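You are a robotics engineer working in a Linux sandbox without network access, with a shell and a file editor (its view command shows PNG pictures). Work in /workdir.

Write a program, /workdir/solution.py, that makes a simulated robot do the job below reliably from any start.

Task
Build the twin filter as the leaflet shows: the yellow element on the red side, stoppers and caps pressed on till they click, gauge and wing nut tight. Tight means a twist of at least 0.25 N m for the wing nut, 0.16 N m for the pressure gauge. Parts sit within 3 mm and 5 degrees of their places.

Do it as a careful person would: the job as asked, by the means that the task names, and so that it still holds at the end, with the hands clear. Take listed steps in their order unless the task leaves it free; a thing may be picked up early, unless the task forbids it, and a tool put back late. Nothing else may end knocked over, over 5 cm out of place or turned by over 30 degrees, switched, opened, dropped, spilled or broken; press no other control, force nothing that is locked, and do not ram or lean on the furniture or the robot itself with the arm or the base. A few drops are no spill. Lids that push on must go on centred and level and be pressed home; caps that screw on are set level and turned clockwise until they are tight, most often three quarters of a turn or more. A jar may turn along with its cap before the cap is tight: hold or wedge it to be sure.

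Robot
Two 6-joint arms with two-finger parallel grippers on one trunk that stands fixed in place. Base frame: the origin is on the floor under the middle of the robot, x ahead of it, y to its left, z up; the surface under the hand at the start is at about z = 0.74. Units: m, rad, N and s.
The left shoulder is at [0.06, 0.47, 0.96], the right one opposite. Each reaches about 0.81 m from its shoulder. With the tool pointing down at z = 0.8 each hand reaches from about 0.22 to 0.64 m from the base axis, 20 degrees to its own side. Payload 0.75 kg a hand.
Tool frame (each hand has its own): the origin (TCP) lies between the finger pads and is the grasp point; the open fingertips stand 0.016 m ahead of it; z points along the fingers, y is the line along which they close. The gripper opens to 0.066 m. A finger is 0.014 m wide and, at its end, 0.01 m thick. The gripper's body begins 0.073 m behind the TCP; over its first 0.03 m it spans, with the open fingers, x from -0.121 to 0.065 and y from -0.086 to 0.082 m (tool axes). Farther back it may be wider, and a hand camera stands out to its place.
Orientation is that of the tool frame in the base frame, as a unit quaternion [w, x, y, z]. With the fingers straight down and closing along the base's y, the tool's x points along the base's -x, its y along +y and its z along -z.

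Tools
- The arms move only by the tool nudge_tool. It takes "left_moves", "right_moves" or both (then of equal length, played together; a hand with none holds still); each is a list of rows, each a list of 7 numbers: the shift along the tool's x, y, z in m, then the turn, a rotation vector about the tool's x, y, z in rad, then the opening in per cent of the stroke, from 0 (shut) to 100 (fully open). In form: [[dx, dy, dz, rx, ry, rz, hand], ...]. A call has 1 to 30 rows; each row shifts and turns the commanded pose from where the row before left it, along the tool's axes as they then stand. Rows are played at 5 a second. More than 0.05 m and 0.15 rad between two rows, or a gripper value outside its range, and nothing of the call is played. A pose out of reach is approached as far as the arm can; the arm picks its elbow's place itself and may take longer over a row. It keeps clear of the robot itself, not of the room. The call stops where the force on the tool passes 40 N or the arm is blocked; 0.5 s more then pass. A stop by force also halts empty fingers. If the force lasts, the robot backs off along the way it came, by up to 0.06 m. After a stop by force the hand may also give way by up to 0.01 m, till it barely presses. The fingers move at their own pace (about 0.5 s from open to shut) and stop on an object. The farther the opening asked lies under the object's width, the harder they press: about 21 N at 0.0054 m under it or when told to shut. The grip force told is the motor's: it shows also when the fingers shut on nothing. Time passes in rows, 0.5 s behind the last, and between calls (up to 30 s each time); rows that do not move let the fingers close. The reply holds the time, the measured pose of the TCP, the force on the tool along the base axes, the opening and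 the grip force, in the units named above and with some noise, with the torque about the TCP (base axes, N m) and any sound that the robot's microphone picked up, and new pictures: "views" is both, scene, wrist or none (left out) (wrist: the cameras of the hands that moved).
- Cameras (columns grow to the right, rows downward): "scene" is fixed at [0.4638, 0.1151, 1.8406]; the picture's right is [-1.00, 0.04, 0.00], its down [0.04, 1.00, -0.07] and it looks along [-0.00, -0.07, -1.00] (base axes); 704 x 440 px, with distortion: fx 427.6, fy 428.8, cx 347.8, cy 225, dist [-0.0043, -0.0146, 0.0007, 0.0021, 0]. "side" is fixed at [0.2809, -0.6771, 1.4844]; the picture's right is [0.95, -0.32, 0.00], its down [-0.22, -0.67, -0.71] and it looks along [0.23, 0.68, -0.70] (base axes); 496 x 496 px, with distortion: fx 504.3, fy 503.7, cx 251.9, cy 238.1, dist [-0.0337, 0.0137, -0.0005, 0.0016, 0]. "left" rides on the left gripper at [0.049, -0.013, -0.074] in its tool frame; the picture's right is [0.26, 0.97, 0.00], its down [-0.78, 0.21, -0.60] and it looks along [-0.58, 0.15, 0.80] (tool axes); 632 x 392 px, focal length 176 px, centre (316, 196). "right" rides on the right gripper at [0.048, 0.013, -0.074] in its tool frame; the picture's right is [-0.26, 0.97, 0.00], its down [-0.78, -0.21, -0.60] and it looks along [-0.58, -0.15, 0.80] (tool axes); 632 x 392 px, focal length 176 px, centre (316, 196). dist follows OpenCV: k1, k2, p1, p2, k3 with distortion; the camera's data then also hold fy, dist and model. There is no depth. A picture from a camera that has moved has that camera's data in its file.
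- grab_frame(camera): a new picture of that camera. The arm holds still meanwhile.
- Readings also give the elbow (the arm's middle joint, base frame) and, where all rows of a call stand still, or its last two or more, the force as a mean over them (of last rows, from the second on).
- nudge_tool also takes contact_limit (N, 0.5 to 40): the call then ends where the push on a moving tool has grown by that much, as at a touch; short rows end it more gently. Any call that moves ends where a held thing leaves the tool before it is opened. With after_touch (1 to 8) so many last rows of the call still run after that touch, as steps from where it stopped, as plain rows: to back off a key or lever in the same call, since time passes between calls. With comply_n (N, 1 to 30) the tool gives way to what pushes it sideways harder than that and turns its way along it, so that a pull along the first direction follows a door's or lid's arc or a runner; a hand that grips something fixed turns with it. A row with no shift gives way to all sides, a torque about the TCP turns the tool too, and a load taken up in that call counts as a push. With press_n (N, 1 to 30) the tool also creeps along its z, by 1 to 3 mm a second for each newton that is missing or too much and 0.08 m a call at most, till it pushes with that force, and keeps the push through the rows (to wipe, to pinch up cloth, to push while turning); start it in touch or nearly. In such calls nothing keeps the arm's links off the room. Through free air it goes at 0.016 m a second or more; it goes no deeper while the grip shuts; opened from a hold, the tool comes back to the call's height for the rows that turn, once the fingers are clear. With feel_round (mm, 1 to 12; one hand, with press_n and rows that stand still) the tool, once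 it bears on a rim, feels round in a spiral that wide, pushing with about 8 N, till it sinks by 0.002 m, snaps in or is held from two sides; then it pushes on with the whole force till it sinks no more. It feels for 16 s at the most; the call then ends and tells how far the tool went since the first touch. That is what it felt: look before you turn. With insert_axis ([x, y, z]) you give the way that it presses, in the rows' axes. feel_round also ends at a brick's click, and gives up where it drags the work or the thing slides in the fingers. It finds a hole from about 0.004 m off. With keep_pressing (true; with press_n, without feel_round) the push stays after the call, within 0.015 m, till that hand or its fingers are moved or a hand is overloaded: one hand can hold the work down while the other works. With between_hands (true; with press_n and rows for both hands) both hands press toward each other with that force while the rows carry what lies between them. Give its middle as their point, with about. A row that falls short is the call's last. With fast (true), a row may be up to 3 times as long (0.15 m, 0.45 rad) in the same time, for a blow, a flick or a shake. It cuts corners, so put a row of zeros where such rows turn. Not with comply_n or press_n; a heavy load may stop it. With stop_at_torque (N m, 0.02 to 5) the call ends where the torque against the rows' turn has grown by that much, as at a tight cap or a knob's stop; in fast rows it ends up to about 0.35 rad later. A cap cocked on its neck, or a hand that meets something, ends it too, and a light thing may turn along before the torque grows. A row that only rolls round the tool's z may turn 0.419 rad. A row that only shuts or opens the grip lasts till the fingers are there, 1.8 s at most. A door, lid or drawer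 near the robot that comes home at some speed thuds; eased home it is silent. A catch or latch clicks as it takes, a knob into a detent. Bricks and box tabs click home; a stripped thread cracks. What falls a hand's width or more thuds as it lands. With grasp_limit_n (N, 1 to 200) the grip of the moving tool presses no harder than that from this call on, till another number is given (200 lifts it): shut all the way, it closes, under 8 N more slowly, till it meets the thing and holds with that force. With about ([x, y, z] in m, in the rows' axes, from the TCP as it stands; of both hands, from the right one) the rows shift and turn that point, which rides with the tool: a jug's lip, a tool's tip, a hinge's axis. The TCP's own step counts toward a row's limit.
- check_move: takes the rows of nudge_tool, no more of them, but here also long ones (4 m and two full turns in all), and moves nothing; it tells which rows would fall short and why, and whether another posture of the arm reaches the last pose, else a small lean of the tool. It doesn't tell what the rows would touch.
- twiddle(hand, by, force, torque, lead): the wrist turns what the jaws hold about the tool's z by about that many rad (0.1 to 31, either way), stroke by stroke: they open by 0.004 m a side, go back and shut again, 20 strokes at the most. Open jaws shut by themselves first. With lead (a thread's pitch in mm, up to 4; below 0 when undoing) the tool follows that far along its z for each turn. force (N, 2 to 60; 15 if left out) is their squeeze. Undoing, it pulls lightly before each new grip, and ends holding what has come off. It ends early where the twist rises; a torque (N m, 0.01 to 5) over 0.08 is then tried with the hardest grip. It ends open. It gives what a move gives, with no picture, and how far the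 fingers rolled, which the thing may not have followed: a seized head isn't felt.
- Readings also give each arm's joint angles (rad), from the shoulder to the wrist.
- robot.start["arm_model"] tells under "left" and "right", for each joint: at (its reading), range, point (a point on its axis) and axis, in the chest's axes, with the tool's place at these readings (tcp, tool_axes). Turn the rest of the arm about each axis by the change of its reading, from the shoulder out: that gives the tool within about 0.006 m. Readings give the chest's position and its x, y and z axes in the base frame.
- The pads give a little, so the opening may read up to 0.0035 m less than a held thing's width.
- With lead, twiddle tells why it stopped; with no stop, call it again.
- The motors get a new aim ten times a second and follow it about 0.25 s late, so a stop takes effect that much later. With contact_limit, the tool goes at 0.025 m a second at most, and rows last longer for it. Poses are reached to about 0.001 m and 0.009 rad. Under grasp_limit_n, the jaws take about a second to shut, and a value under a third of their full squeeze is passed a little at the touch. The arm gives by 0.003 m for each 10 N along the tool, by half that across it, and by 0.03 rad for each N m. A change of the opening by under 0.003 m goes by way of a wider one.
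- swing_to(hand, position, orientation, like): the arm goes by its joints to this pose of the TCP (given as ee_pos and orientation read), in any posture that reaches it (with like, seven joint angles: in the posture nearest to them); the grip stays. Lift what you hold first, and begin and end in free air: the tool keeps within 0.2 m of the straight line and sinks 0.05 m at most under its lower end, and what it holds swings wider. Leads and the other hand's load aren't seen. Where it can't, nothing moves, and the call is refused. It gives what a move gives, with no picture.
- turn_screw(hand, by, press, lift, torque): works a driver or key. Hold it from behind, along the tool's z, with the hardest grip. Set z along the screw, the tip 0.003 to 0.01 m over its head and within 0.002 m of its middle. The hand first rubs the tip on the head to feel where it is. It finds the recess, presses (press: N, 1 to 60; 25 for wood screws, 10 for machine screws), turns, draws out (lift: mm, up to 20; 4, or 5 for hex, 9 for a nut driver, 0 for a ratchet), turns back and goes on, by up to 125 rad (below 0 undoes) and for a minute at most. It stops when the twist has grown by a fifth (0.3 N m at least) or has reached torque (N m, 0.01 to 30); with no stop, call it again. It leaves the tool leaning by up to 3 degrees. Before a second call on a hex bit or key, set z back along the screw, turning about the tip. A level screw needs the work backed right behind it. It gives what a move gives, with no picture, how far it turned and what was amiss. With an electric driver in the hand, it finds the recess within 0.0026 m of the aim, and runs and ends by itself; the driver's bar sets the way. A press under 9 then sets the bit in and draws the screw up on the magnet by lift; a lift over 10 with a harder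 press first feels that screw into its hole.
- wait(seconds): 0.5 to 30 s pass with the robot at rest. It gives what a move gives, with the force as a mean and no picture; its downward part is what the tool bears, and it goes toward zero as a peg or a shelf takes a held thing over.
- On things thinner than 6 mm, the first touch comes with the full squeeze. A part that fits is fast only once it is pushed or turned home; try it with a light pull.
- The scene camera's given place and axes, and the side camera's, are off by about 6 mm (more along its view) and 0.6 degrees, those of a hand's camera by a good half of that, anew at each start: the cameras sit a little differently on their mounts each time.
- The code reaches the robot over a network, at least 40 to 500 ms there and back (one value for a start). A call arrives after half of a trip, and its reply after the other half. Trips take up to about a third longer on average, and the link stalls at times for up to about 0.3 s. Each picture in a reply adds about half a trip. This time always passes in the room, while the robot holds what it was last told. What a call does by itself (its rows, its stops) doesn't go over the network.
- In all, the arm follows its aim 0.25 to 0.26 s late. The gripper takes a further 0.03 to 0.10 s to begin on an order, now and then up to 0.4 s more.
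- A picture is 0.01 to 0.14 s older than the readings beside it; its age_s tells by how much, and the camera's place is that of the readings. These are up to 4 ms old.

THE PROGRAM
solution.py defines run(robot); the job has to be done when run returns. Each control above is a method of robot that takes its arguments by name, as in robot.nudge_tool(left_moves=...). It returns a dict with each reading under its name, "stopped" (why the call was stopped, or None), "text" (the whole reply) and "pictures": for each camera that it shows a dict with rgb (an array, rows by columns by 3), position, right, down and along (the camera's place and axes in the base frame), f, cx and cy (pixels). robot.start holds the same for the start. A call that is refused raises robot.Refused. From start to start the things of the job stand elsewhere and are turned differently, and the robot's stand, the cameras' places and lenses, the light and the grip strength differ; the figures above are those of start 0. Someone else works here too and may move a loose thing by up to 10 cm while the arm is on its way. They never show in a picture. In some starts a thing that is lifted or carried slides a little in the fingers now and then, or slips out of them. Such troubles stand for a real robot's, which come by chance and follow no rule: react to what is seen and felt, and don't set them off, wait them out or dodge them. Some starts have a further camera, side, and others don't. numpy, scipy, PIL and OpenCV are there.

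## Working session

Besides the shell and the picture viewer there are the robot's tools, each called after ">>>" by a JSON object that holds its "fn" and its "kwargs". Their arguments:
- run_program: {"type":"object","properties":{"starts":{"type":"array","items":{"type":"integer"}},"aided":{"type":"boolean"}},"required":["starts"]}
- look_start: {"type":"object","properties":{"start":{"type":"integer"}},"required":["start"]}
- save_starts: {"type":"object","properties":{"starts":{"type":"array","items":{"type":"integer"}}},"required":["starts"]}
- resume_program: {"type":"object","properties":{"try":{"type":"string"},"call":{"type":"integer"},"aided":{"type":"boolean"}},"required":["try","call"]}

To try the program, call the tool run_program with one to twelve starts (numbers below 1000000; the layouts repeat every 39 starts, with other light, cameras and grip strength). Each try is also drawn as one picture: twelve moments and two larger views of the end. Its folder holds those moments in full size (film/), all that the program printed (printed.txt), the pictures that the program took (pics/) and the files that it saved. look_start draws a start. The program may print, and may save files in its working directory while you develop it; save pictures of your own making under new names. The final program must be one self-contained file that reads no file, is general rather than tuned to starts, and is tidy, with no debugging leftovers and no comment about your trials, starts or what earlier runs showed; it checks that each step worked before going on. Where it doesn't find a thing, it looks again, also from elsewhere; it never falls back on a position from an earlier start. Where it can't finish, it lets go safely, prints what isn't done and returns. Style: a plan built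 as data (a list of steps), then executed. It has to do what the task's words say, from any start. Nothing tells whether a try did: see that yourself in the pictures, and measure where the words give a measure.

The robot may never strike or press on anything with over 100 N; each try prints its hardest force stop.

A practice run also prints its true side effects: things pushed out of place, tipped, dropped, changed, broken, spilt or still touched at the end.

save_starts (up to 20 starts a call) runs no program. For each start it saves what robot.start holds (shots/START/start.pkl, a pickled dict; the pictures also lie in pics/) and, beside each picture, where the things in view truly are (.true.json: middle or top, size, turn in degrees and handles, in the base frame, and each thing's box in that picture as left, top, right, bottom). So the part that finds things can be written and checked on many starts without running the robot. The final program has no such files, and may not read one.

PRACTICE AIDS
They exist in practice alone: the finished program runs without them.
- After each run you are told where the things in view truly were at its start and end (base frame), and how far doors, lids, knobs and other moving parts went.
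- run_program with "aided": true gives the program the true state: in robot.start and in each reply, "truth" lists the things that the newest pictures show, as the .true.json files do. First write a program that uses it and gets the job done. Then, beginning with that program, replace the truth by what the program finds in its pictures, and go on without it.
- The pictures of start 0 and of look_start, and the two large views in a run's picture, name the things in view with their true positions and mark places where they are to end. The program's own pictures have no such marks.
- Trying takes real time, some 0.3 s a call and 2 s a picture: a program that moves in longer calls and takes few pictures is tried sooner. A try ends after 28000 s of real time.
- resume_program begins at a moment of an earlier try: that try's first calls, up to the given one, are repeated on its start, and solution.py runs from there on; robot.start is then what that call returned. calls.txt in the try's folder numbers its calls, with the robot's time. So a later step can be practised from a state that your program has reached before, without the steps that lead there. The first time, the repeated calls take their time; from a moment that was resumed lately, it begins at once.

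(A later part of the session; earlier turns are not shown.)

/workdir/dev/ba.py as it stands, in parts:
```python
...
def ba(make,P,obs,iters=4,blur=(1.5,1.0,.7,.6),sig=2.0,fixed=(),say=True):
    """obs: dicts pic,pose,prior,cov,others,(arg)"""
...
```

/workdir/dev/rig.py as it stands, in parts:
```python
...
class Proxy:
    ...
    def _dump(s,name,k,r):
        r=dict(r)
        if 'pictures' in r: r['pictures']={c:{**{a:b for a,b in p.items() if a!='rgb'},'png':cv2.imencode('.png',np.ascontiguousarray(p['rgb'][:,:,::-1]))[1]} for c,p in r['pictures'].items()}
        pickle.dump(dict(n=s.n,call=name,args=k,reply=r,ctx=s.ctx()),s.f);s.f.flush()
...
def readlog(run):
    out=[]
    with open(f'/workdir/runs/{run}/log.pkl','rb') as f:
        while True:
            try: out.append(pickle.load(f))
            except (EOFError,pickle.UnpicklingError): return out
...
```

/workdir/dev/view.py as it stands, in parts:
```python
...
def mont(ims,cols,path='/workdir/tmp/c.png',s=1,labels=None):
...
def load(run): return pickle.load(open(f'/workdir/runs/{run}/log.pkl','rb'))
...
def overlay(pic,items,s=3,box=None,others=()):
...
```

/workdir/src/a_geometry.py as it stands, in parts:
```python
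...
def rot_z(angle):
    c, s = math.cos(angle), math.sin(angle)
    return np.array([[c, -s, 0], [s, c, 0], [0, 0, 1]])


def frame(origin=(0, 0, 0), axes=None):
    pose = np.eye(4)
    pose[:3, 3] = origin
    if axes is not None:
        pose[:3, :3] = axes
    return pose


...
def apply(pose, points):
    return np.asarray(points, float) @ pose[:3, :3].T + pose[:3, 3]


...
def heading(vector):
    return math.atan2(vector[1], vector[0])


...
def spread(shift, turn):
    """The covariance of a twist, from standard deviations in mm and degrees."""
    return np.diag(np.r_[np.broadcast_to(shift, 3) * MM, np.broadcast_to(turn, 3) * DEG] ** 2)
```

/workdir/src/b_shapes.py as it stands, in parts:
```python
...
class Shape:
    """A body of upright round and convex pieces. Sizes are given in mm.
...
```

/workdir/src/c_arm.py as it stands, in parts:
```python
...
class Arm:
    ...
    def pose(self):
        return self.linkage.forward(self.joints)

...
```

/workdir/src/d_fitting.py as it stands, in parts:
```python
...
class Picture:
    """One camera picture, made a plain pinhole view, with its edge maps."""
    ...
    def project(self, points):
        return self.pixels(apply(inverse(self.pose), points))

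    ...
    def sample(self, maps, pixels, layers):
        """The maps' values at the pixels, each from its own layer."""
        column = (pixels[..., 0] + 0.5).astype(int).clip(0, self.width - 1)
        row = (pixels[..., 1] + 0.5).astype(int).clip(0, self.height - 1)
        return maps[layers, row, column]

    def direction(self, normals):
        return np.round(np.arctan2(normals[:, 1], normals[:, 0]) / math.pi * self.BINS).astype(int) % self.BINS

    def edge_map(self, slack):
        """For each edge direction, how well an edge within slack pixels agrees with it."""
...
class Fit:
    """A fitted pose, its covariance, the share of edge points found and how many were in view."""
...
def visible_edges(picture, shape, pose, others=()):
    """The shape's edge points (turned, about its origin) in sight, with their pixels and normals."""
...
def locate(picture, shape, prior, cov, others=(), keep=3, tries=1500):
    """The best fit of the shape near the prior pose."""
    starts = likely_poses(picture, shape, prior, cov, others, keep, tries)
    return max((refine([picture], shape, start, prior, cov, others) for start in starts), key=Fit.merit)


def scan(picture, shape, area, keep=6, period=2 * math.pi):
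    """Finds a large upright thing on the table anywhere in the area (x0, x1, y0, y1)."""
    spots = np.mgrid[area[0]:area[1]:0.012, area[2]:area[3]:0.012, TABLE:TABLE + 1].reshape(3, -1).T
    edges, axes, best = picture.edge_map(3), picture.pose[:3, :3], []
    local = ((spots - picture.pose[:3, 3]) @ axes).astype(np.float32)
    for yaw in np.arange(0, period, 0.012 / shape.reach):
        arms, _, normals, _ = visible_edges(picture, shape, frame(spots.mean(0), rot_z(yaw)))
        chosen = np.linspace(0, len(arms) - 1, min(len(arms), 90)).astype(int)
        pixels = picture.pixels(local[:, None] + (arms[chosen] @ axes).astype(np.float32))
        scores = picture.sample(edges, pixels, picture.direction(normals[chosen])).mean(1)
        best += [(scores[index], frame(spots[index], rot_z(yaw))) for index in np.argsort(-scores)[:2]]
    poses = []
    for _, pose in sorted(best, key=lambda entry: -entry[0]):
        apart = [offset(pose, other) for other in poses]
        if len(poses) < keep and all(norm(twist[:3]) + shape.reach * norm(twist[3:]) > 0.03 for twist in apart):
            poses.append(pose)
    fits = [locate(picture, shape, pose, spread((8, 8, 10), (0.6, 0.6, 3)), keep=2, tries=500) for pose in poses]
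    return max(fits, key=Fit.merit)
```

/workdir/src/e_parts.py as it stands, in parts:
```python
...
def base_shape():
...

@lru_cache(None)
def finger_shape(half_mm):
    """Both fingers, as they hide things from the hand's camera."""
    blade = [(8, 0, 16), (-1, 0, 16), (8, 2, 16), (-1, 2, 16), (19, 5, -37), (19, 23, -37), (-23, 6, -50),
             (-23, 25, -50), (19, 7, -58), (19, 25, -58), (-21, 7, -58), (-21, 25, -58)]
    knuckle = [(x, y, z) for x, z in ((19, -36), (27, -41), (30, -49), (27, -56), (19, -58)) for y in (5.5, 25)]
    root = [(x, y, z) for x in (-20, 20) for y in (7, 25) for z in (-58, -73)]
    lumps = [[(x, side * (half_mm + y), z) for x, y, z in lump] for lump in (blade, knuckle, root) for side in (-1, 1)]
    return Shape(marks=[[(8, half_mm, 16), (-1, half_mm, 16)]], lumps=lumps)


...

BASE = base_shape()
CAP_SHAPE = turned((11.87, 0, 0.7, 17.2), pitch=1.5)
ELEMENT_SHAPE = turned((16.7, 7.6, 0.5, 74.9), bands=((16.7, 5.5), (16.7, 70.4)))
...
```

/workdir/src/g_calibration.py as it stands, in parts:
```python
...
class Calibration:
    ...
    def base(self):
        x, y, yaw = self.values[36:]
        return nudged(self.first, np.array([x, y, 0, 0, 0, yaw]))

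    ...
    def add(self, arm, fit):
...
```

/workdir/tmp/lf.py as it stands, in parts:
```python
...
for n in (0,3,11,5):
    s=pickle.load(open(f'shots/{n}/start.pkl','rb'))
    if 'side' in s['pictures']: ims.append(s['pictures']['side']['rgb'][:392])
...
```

View /workdir/tmp/c.png

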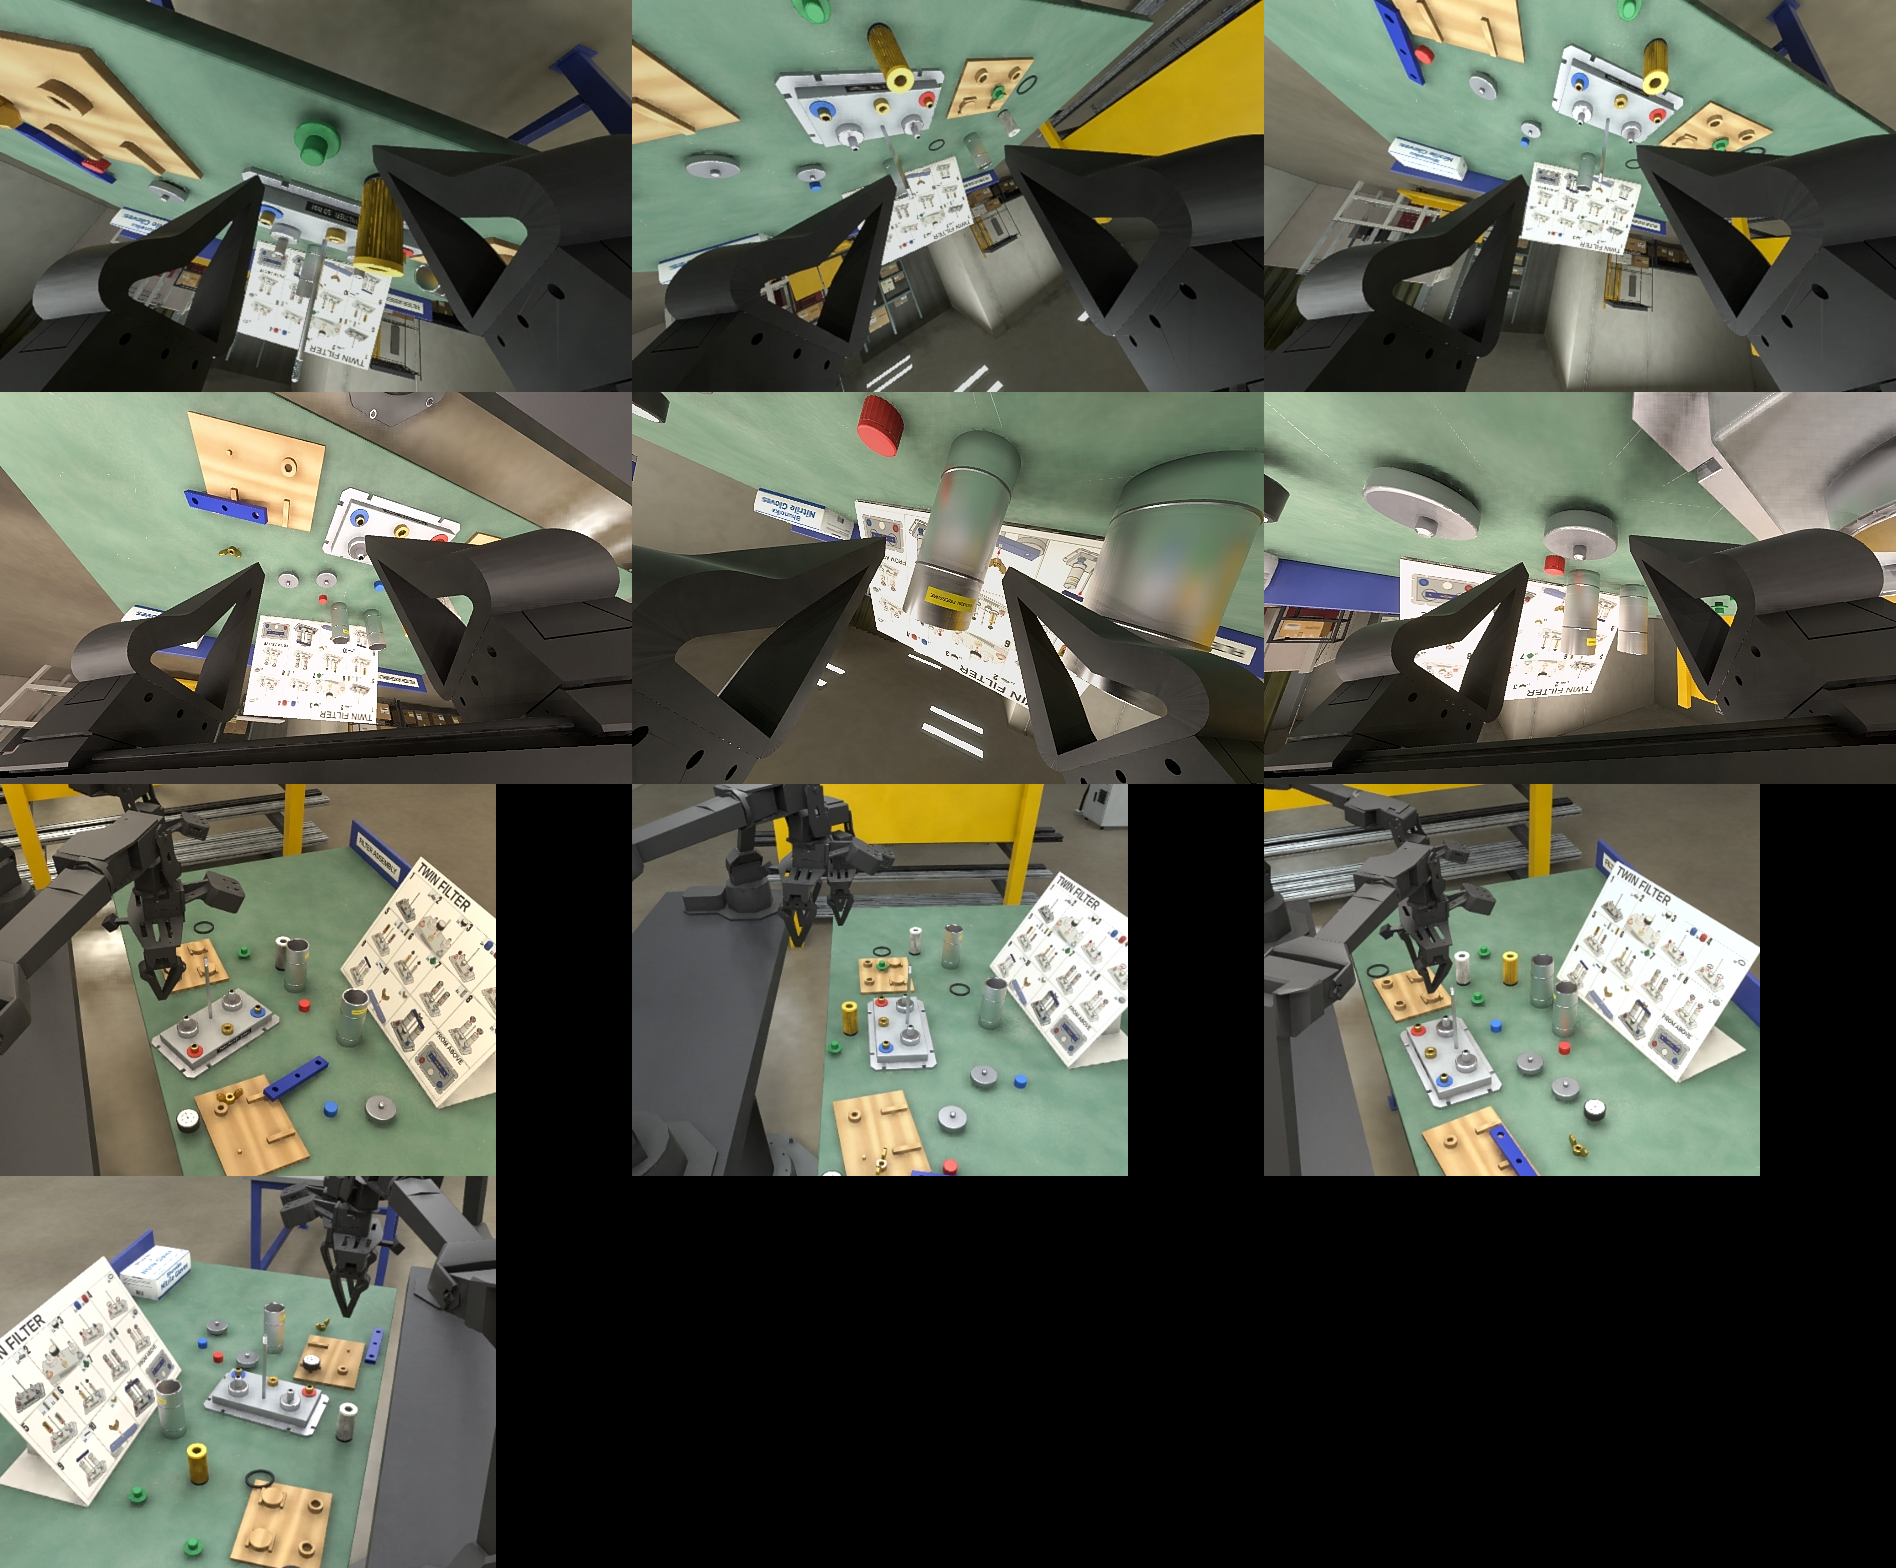

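```bash
cd /workdir; cat > tmp/lf2.py <<'E'
import sys; sys.path[:0]=['dev','tmp']
from rig import *
from ba import ba
from view import overlay,mont
from scipy.optimize import least_squares
s=pickle.load(open('shots/11/start.pkl','rb'));p=Picture(s['pictures']['side'])
px=np.array([(413,297),(494,161),(353,78),(292,196)],float)
def cor(v): x,y,a,w,d,h=v;return apply(frame((x,y,TABLE),rot_z(a)),[(w,0,.002),(w,d,h),(-w,d,h),(-w,0,.002)])
r=least_squares(lambda v:(p.project(cor(v))-px).ravel(),[.7,0,-1.5,.21,.15,.25]);print(r.x*1e3,r.fun)
def mk(P):
    w,d,h,z=P['w'],P['d'],P['h'],P['z']
    return Shape(marks=[[(-w,0,z),(w,0,z),(w,d,h),(-w,d,h),(-w,0,z)]],pitch=6)
P=dict(w=r.x[3]*1e3,d=r.x[4]*1e3,h=r.x[5]*1e3,z=2);obs=[];ims=[]
def scan2(picture, shape, area, yaws):
    spots = np.mgrid[area[0]:area[1]:0.012, area[2]:area[3]:0.012, TABLE:TABLE + 1].reshape(3, -1).T
    edges, axes, best = picture.edge_map(3), picture.pose[:3, :3], []
    local = ((spots - picture.pose[:3, 3]) @ axes).astype(np.float32)
    for yaw in yaws:
        arms, _, normals, _ = visible_edges(picture, shape, frame(spots.mean(0), rot_z(yaw)))
        chosen = np.linspace(0, len(arms) - 1, min(len(arms), 90)).astype(int)
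        pixels = picture.pixels(local[:, None] + (arms[chosen] @ axes).astype(np.float32))
        scores = picture.sample(edges, pixels, picture.direction(normals[chosen])).mean(1)
        best += [(scores[index], frame(spots[index], rot_z(yaw))) for index in np.argsort(-scores)[:2]]
    best.sort(key=lambda e:-e[0])
    return max([locate(picture,shape,T,spread((8,8,6),(.6,.6,2)),keep=2,tries=500) for _,T in best[:4]],key=Fit.merit)
for n in range(39):
    s=pickle.load(open(f'shots/{n}/start.pkl','rb'));p=Picture(s['pictures']['scene'])
    f=scan2(p,mk(P),(.56,.84,-.2,.2),np.arange(-115,-64,2)*DEG);p.maps={}
    print(n,'%.2f'%f.score,f.pose[:3,3]*1e3,'%.0f'%(heading(f.pose[:3,0])/DEG))
    T=frame([*f.pose[:2,3],TABLE],rot_z(heading(f.pose[:3,0])));obs.append(dict(pic=p,pose=f.pose,prior=T,cov=spread((20,20,6),(.6,.6,5)),k=1))
P=ba(mk,P,obs,6,blur=(3,2,1.5,1),sig=10,say=False)
mont([overlay(o['pic'],[(mk(P),o['pose'])],1) for o in obs[:24]],4,s=.66)
E
python3 tmp/lf2.py
```

```text
[  728.79   -26.15 -1352.71   201.09   146.7    263.24] [-0.84 -0.31  0.86  0.08 -0.87  0.08  0.82  0.18]
0 0.77 [771.83 -69.26 763.04] -91
1 0.82 [630.79 102.04 770.13] -87
2 0.79 [651.74 117.38 748.93] -89
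3 0.73 [774.8  19.1 751.1] -81
4 0.74 [653.92 -22.05 752.62] -85
5 0.66 [673.19 119.26 748.15] -90
6 0.75 [694.07   5.42 752.59] -100
7 0.74 [735.35 -94.25 753.39] -98
8 0.79 [641.95  -9.83 747.7 ] -85
9 0.77 [661.66 -94.37 766.17] -87
10 0.76 [600.01  59.04 755.66] -83
11 0.73 [741.48 -28.96 753.96] -79
12 0.73 [711.33 200.12 754.33] -90
13 0.76 [ 662.8  -122.85  749.23] -89
14 0.79 [704.44 -17.92 746.78] -93
15 0.81 [674.48 -81.45 753.49] -96
16 0.70 [724.73 -70.19 741.41] -97
17 0.77 [668.19  76.53 763.4 ] -91
18 0.80 [696.94  66.24 757.3 ] -86
19 0.74 [711.06 -33.62 750.75] -95
20 0.69 [652.4  174.73 751.79] -91
21 0.75 [695.95   7.53 753.68] -90
22 0.77 [729.05 -65.09 759.58] -80
23 0.74 [690.05 102.79 752.77] -93
24 0.74 [ 663.74 -133.73  754.8 ] -90
25 0.76 [660.97  53.79 745.8 ] -88
26 0.73 [689.69  80.91 748.66] -92
27 0.79 [651.84  76.95 759.15] -88
28 0.76 [741.23 -34.04 745.72] -98
29 0.75 [681.4   25.85 752.54] -86
30 0.80 [ 722.86 -123.33  749.5 ] -85
31 0.76 [663.7  -49.45 743.19] -95
32 0.79 [637.75 -25.08 760.11] -90
33 0.78 [726.77  -6.29 757.93] -87
34 0.81 [ 680.84 -161.98  757.33] -85
35 0.78 [720.14 -63.66 756.25] -84
36 0.70 [757.77  43.34 743.92] -89
37 0.79 [ 701.83 -199.09  759.92] -90
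38 0.73 [662.1  -54.93 745.7 ] -92
w=210.88(0.80) d=150.86(0.86) h=263.68(3.58) z=0.90(4.50)
```

View /workdir/tmp/c.png

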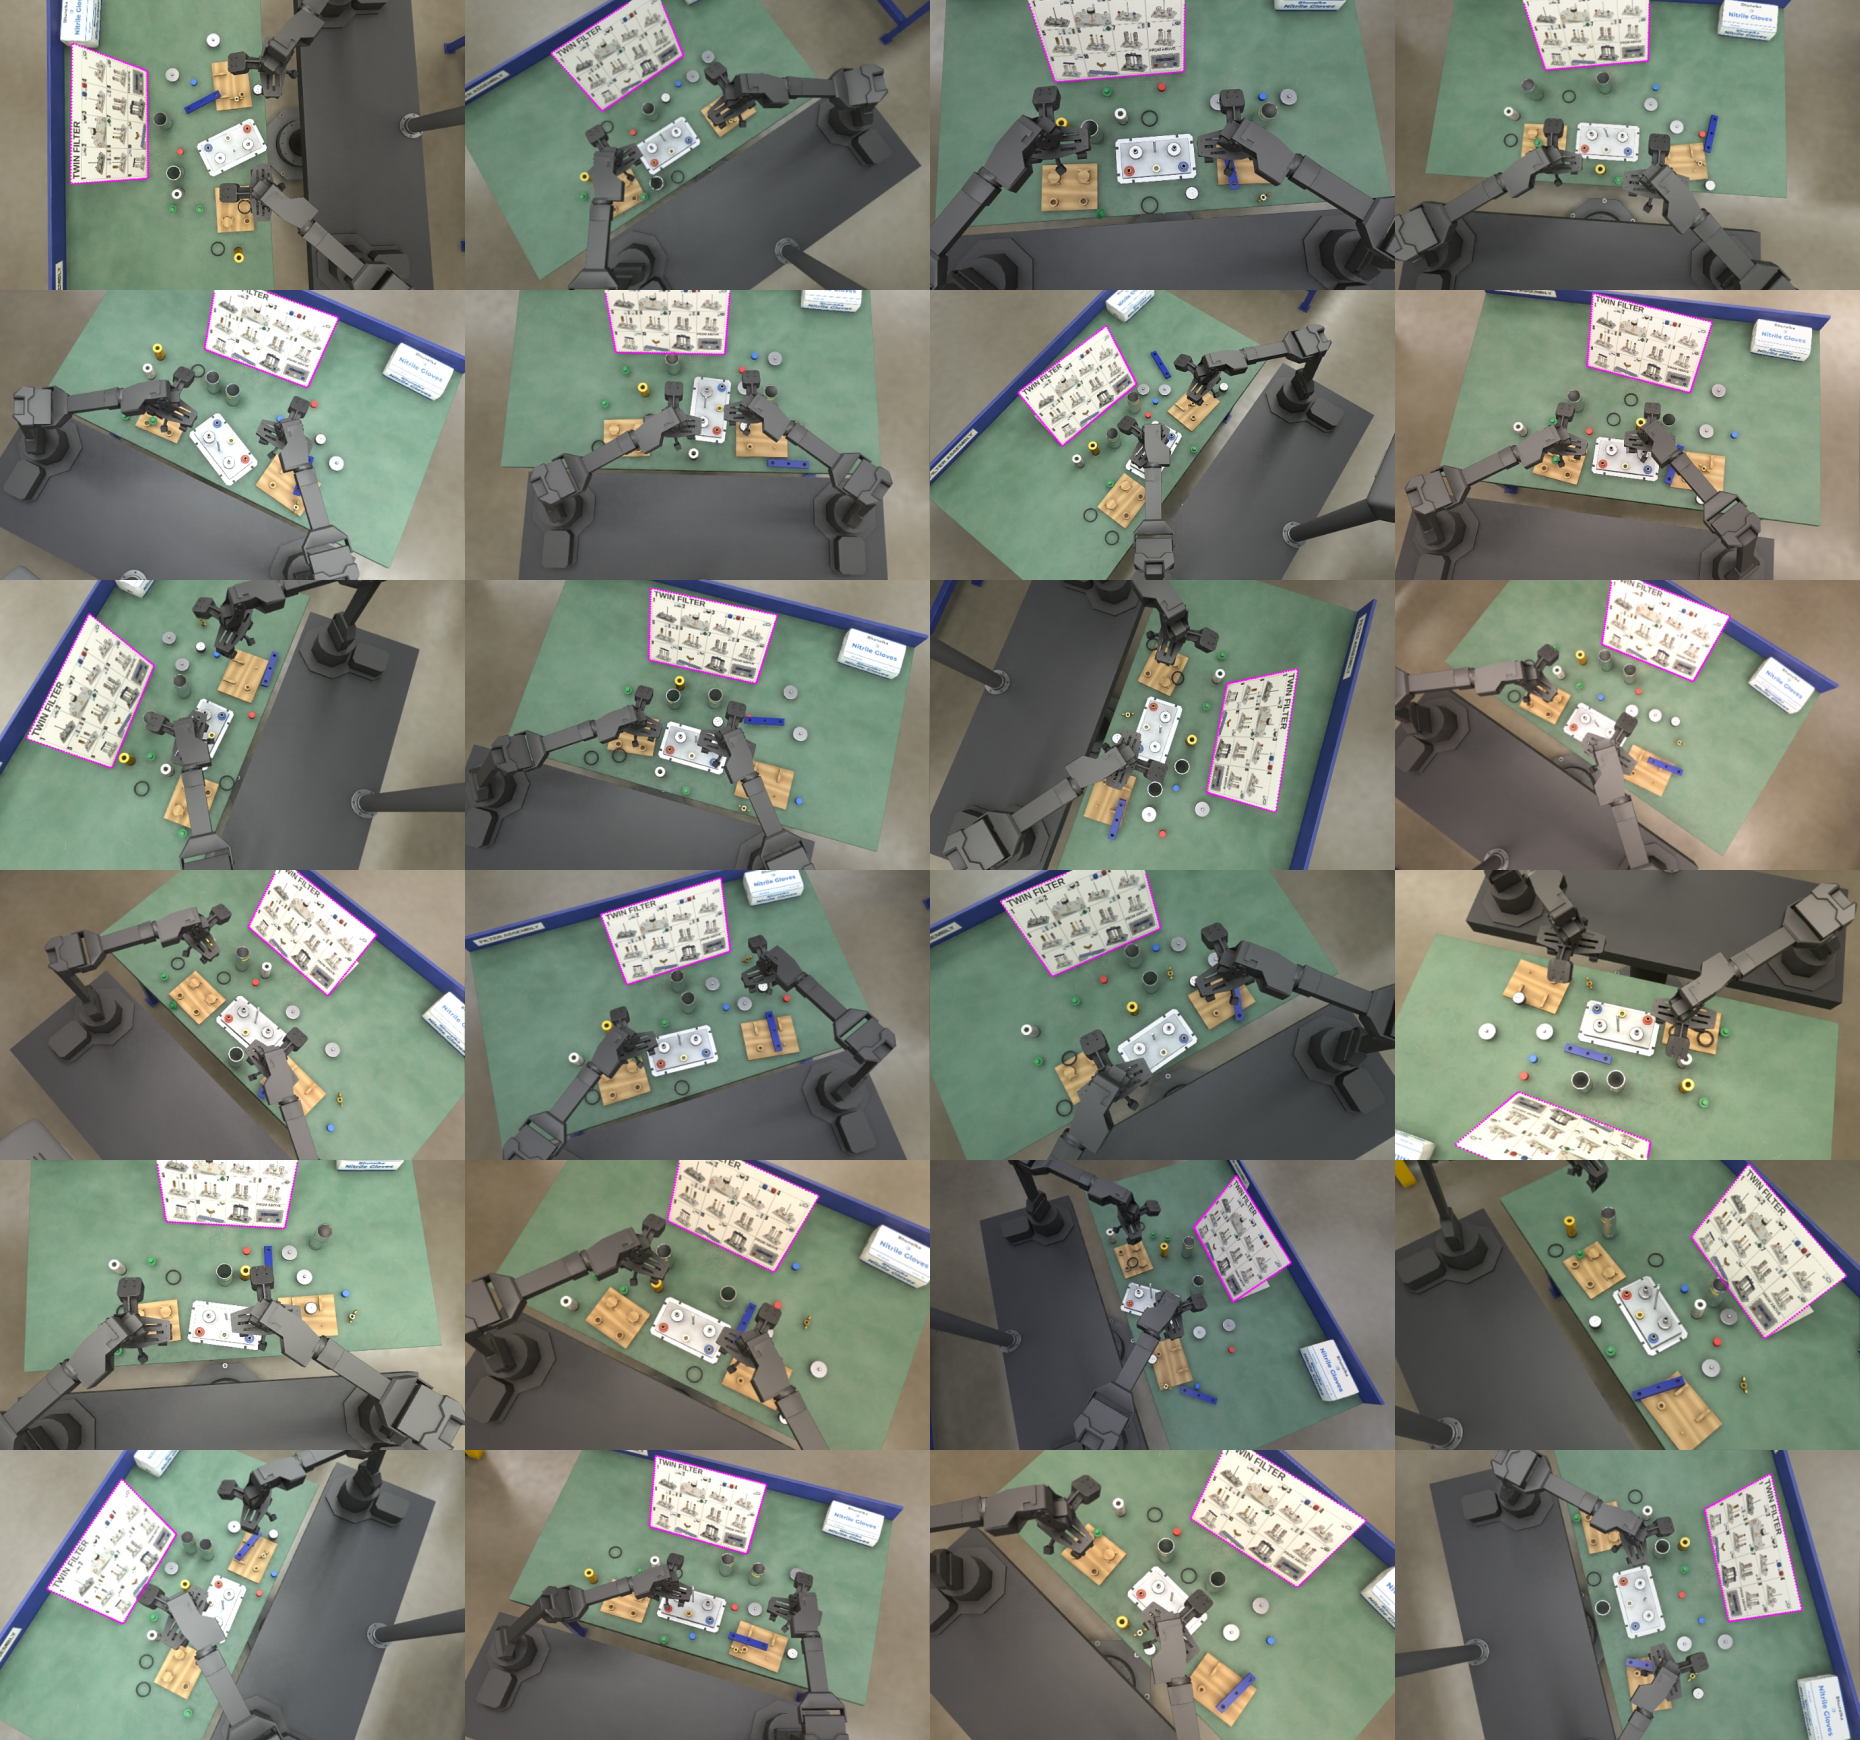

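```bash
cd /workdir; python3 - <<'E'
import re
p='src/e_parts.py';s=open(p).read()
s=s.replace('''@lru_cache(None)
def finger_shape''','''def board_shapes():
    """The two wooden boards that are fixed to the table beside the base."""
    posts = [(x, y, radius, bore, 8.8, 20.8) for x in (-45, 45) for y, radius, bore in ((30, 18.9, 0), (-45, 12.9, 8))]
    rests = [(box(x - 19, x + 19, y - 1.9, y + 1.9), 8.8, 14.8) for x in (-45, 45) for y in (10.5, 49.5)]
    pegs = [(-45, -35, 11.9, 5.1, 8.8, 20), (45, -35, 3, 0, 8.8, 15.2)]
    rails = [(box(x - 4.7, x + 4.7, 15, 64.6), 8.8, 18) for x in (-45, 45)]
    return (Shape(posts, [(box(-84.7, 84.7, -69.7, 69.7), 0.5, 8.8)] + rests),
            Shape(pegs, [(box(-94.9, 94.9, -69.7, 69.7), 0.5, 8.8)] + rails))


def leaflet_shape():
    sheet = [(-208, 0, 4), (208, 0, 4), (208, 149, 261), (-208, 149, 261)]
    return Shape(marks=[sheet + sheet[:1]], lumps=[sheet + [(x, y, 0) for x in (-208, 208) for y in (0, 160)]], pitch=6)


@lru_cache(None)
def finger_shape''')
s=s.replace('''    return Shape(marks=[[(8, half_mm, 16), (-1, half_mm, 16)]], lumps=lumps)''','''    rail = [(x, y, z) for x in (-25, 22) for y in (-100, 100) for z in (-69, -90)]
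    return Shape(marks=[[(8, half_mm, 16), (-1, half_mm, 16)]], lumps=lumps + [rail])''')
s=s.replace('''BASE = base_shape()
''','''BASE, BOARDS, LEAFLET = base_shape(), board_shapes(), leaflet_shape()
BOARD_TOP = 9 * MM
''')
open(p,'w').write(s)
p='src/d_fitting.py';s=open(p).read()
s=s.replace('''def scan(picture, shape, area, keep=6, period=2 * math.pi):
    """Finds a large upright thing on the table anywhere in the area (x0, x1, y0, y1)."""''','''def scan(picture, shape, area, yaws=(-math.pi, math.pi), keep=6):
    """Finds a large upright thing on the table anywhere in the area (x0, x1, y0, y1)."""''')
s=s.replace("np.arange(0, period, 0.012 / shape.reach)","np.arange(*yaws, 0.012 / shape.reach)")
open(p,'w').write(s)
E
tail -9 tmp/feas.txt; python3 - <<'E'
import sys; sys.path[:0]=['/workdir/dev']
from rig import *
L=readlog('007_start3')
seen=set()
for e in L:
    for l in e['reply']['text'].split('\n'):
        k=l[:18]
        if k not in seen and not l.startswith('t:'): seen.add(k);print(l[:200])
print(L[3]['reply'].keys())
E
```

```text
30 r0 [cap inf 0.3] r0 l20 [ring 1.2 0.7] r50 [element inf 0.0] l20 l60 r10 r40 r10 r20 r0 r0 5s
31 r-10 r0 r10 r-10 l30 r20 l-30 r0 r30 r0 r20 r0 r0 r0 r0 5s
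32 r-10 r20 r0 l10 [ring 0.7 0.7] l10 r10 r0 l40 r10 r30 r0 r0 r0 r-20 6s
33 r30 r20 l10 l0 l0 l0 l0 l10 l-10 l20 l40 r0 r20 r10 r10 4s
34 r0 r10 r0 l10 [ring 0.8 0.7] l0 l-40 l0 r0 l10 r30 r10 r0 r-30 l30 4s
35 r0 r-20 r-30 l10 [ring 0.9 0.8] r-40 r30 l10 l30 r30 l40 r30 r0 r-20 r-20 3s
36 r10 r-30 r50 l10 [ring inf 0.9] l0 l30 l0 l-20 l10 l40 r40 r10 r-30 r30 5s
37 r10 r-40 [cap inf 0.2] l30 [ring 1.3 0.7] r0 [element 0.5 0.0] r20 [stopper 0.7 0.1] r0 r10 r0 r10 r10 r0 5s
38 r20 r-30 r0 l0 l20 l20 l10 l0 l-10 l0 r20 l0 r30 r-30 r30 4s
left_ee_pos: [0.3478, 0.0654, 0.9914]
left_orientation: [-0.004, 0.001, 1.0, 0.006]
left_contact_force: [-0.4, -0.6, 0.7]
left_ft_torque: [0.04, 0.01, 0.03]
left_opening: 0.0662
left_grasp_force: 0.1
left_joint angles: [0.953, 0.517, 0.0, 1.058, 0.0, 1.583, 0.951]
left_elbow: [0.1733, 0.3061, 1.1924]
right_ee_pos: [0.2986, -0.1915, 1.087]
right_orientation: [-0.002, 0.001, 1.0, -0.004]
right_contact_force: [-0.6, 0.0, -0.7]
right_ft_torque: [-0.04, -0.01, -0.02]
right_opening: 0.0661
right_grasp_force: 0.2
right_joint angles: [0.864, 0.035, 0.0, 1.438, -0.002, 1.677, 0.862]
right_elbow: [0.1046, -0.4197, 1.2591]
chest position: [-0.0003, 0.0004, 0.9596]
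chest axes: [[1.0, -0.0002, 0.0], [0.0002, 1.0, 0.0], [0.0, 0.0, 1.0]]
left_ee_pos: [0.2383, 0.5722, 1.1238]
left_elbow: [-0.0245, 0.419, 1.2497]
left joints allow a turn about the tool's z of: [2.967, -2.967]
left_ee_pos: [0.2117, 0.5775, 1.1205]
left_elbow: [-0.0381, 0.3983, 1.2415]
right_elbow: [-0.0387, -0.3988, 1.243]
right joints allow a turn about the tool's z of: [2.967, -2.967]
taken
left_ee_pos: [0.4354, 0.1203, 1.0225]
left_elbow: [0.1726, 0.3521, 1.2192]
left_ee_pos: [0.3624, 0.0028, 0.9766]
left_elbow: [0.1592, 0.2915, 1.1905]
left_ee_pos: [0.4662, 0.1691, 0.9819]
left_elbow: [0.2716, 0.3596, 1.1505]
left_ee_pos: [0.2868, 0.0371, 1.0402]
left_elbow: [0.0797, 0.3751, 1.2477]
left_ee_pos: [0.4763, 0.2293, 0.9861]
left_elbow: [0.1185, 0.4232, 1.2534]
left_ee_pos: [0.5277, 0.074, 0.9959]
left_ft_torque: [-0.03, -0.19, -0.01]
left_elbow: [0.223, 0.3402, 1.1865]
left_elbow: [0.0876, 0.4459, 1.2641]
left_ee_pos: [0.3754, 0.1434, 1.0107]
left_elbow: [0.1959, 0.4095, 1.2302]
left_elbow: [-0.042, 0.4004, 1.2418]
right_ee_pos: [0.49, -0.1374, 1.0164]
right_elbow: [0.2394, -0.3559, 1.1804]
right_elbow: [0.2449, -0.3198, 1.1518]
right_elbow: [0.1773, -0.252, 1.1406]
right_ee_pos: [0.5342, -0.107, 1.0444]
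right_elbow: [0.1636, -0.3679, 1.2301]
right_elbow: [0.081, -0.3416, 1.2379]
right_ee_pos: [0.3675, -0.0615, 1.0306]
right_elbow: [0.1219, -0.289, 1.2017]
right_elbow: [0.1101, -0.3084, 1.2191]
left_ee_pos: [0.5572, 0.2485, 0.9399]
left_elbow: [0.2214, 0.3488, 1.1885]
left_ee_pos: [0.6143, 0.2353, 0.8178]
left_elbow: [0.2826, 0.3203, 1.1106]
left_ee_pos: [0.6081, 0.2412, 0.8107]
left_elbow: [0.2724, 0.3242, 1.1242]
left_elbow: [0.2701, 0.324, 1.1236]
left_elbow: [0.2738, 0.3248, 1.1259]
left_ee_pos: [0.5666, 0.2148, 0.9421]
left_elbow: [0.2162, 0.326, 1.1782]
left_elbow: [0.2755, 0.3086, 1.103]
left_ee_pos: [0.5358, 0.3336, 0.9061]
left_elbow: [0.2312, 0.4145, 1.2056]
left_elbow: [0.2668, 0.4055, 1.176]
right_elbow: [0.185, -0.3105, 1.1839]
dict_keys(['stopped', 'text', 't', 'left_ee_pos', 'left_orientation', 'left_contact_force', 'left_ft_torque', 'left_opening', 'left_grasp_force', 'left_joint angles', 'left_elbow', 'right_ee_pos', 'right_orientation', 'right_contact_force', 'right_ft_torque', 'right_opening', 'right_grasp_force', 'right_joint angles', 'right_elbow', "right joints allow a turn about the tool's z of", 'chest position', 'chest axes', 'truth', 'pictures'])
```

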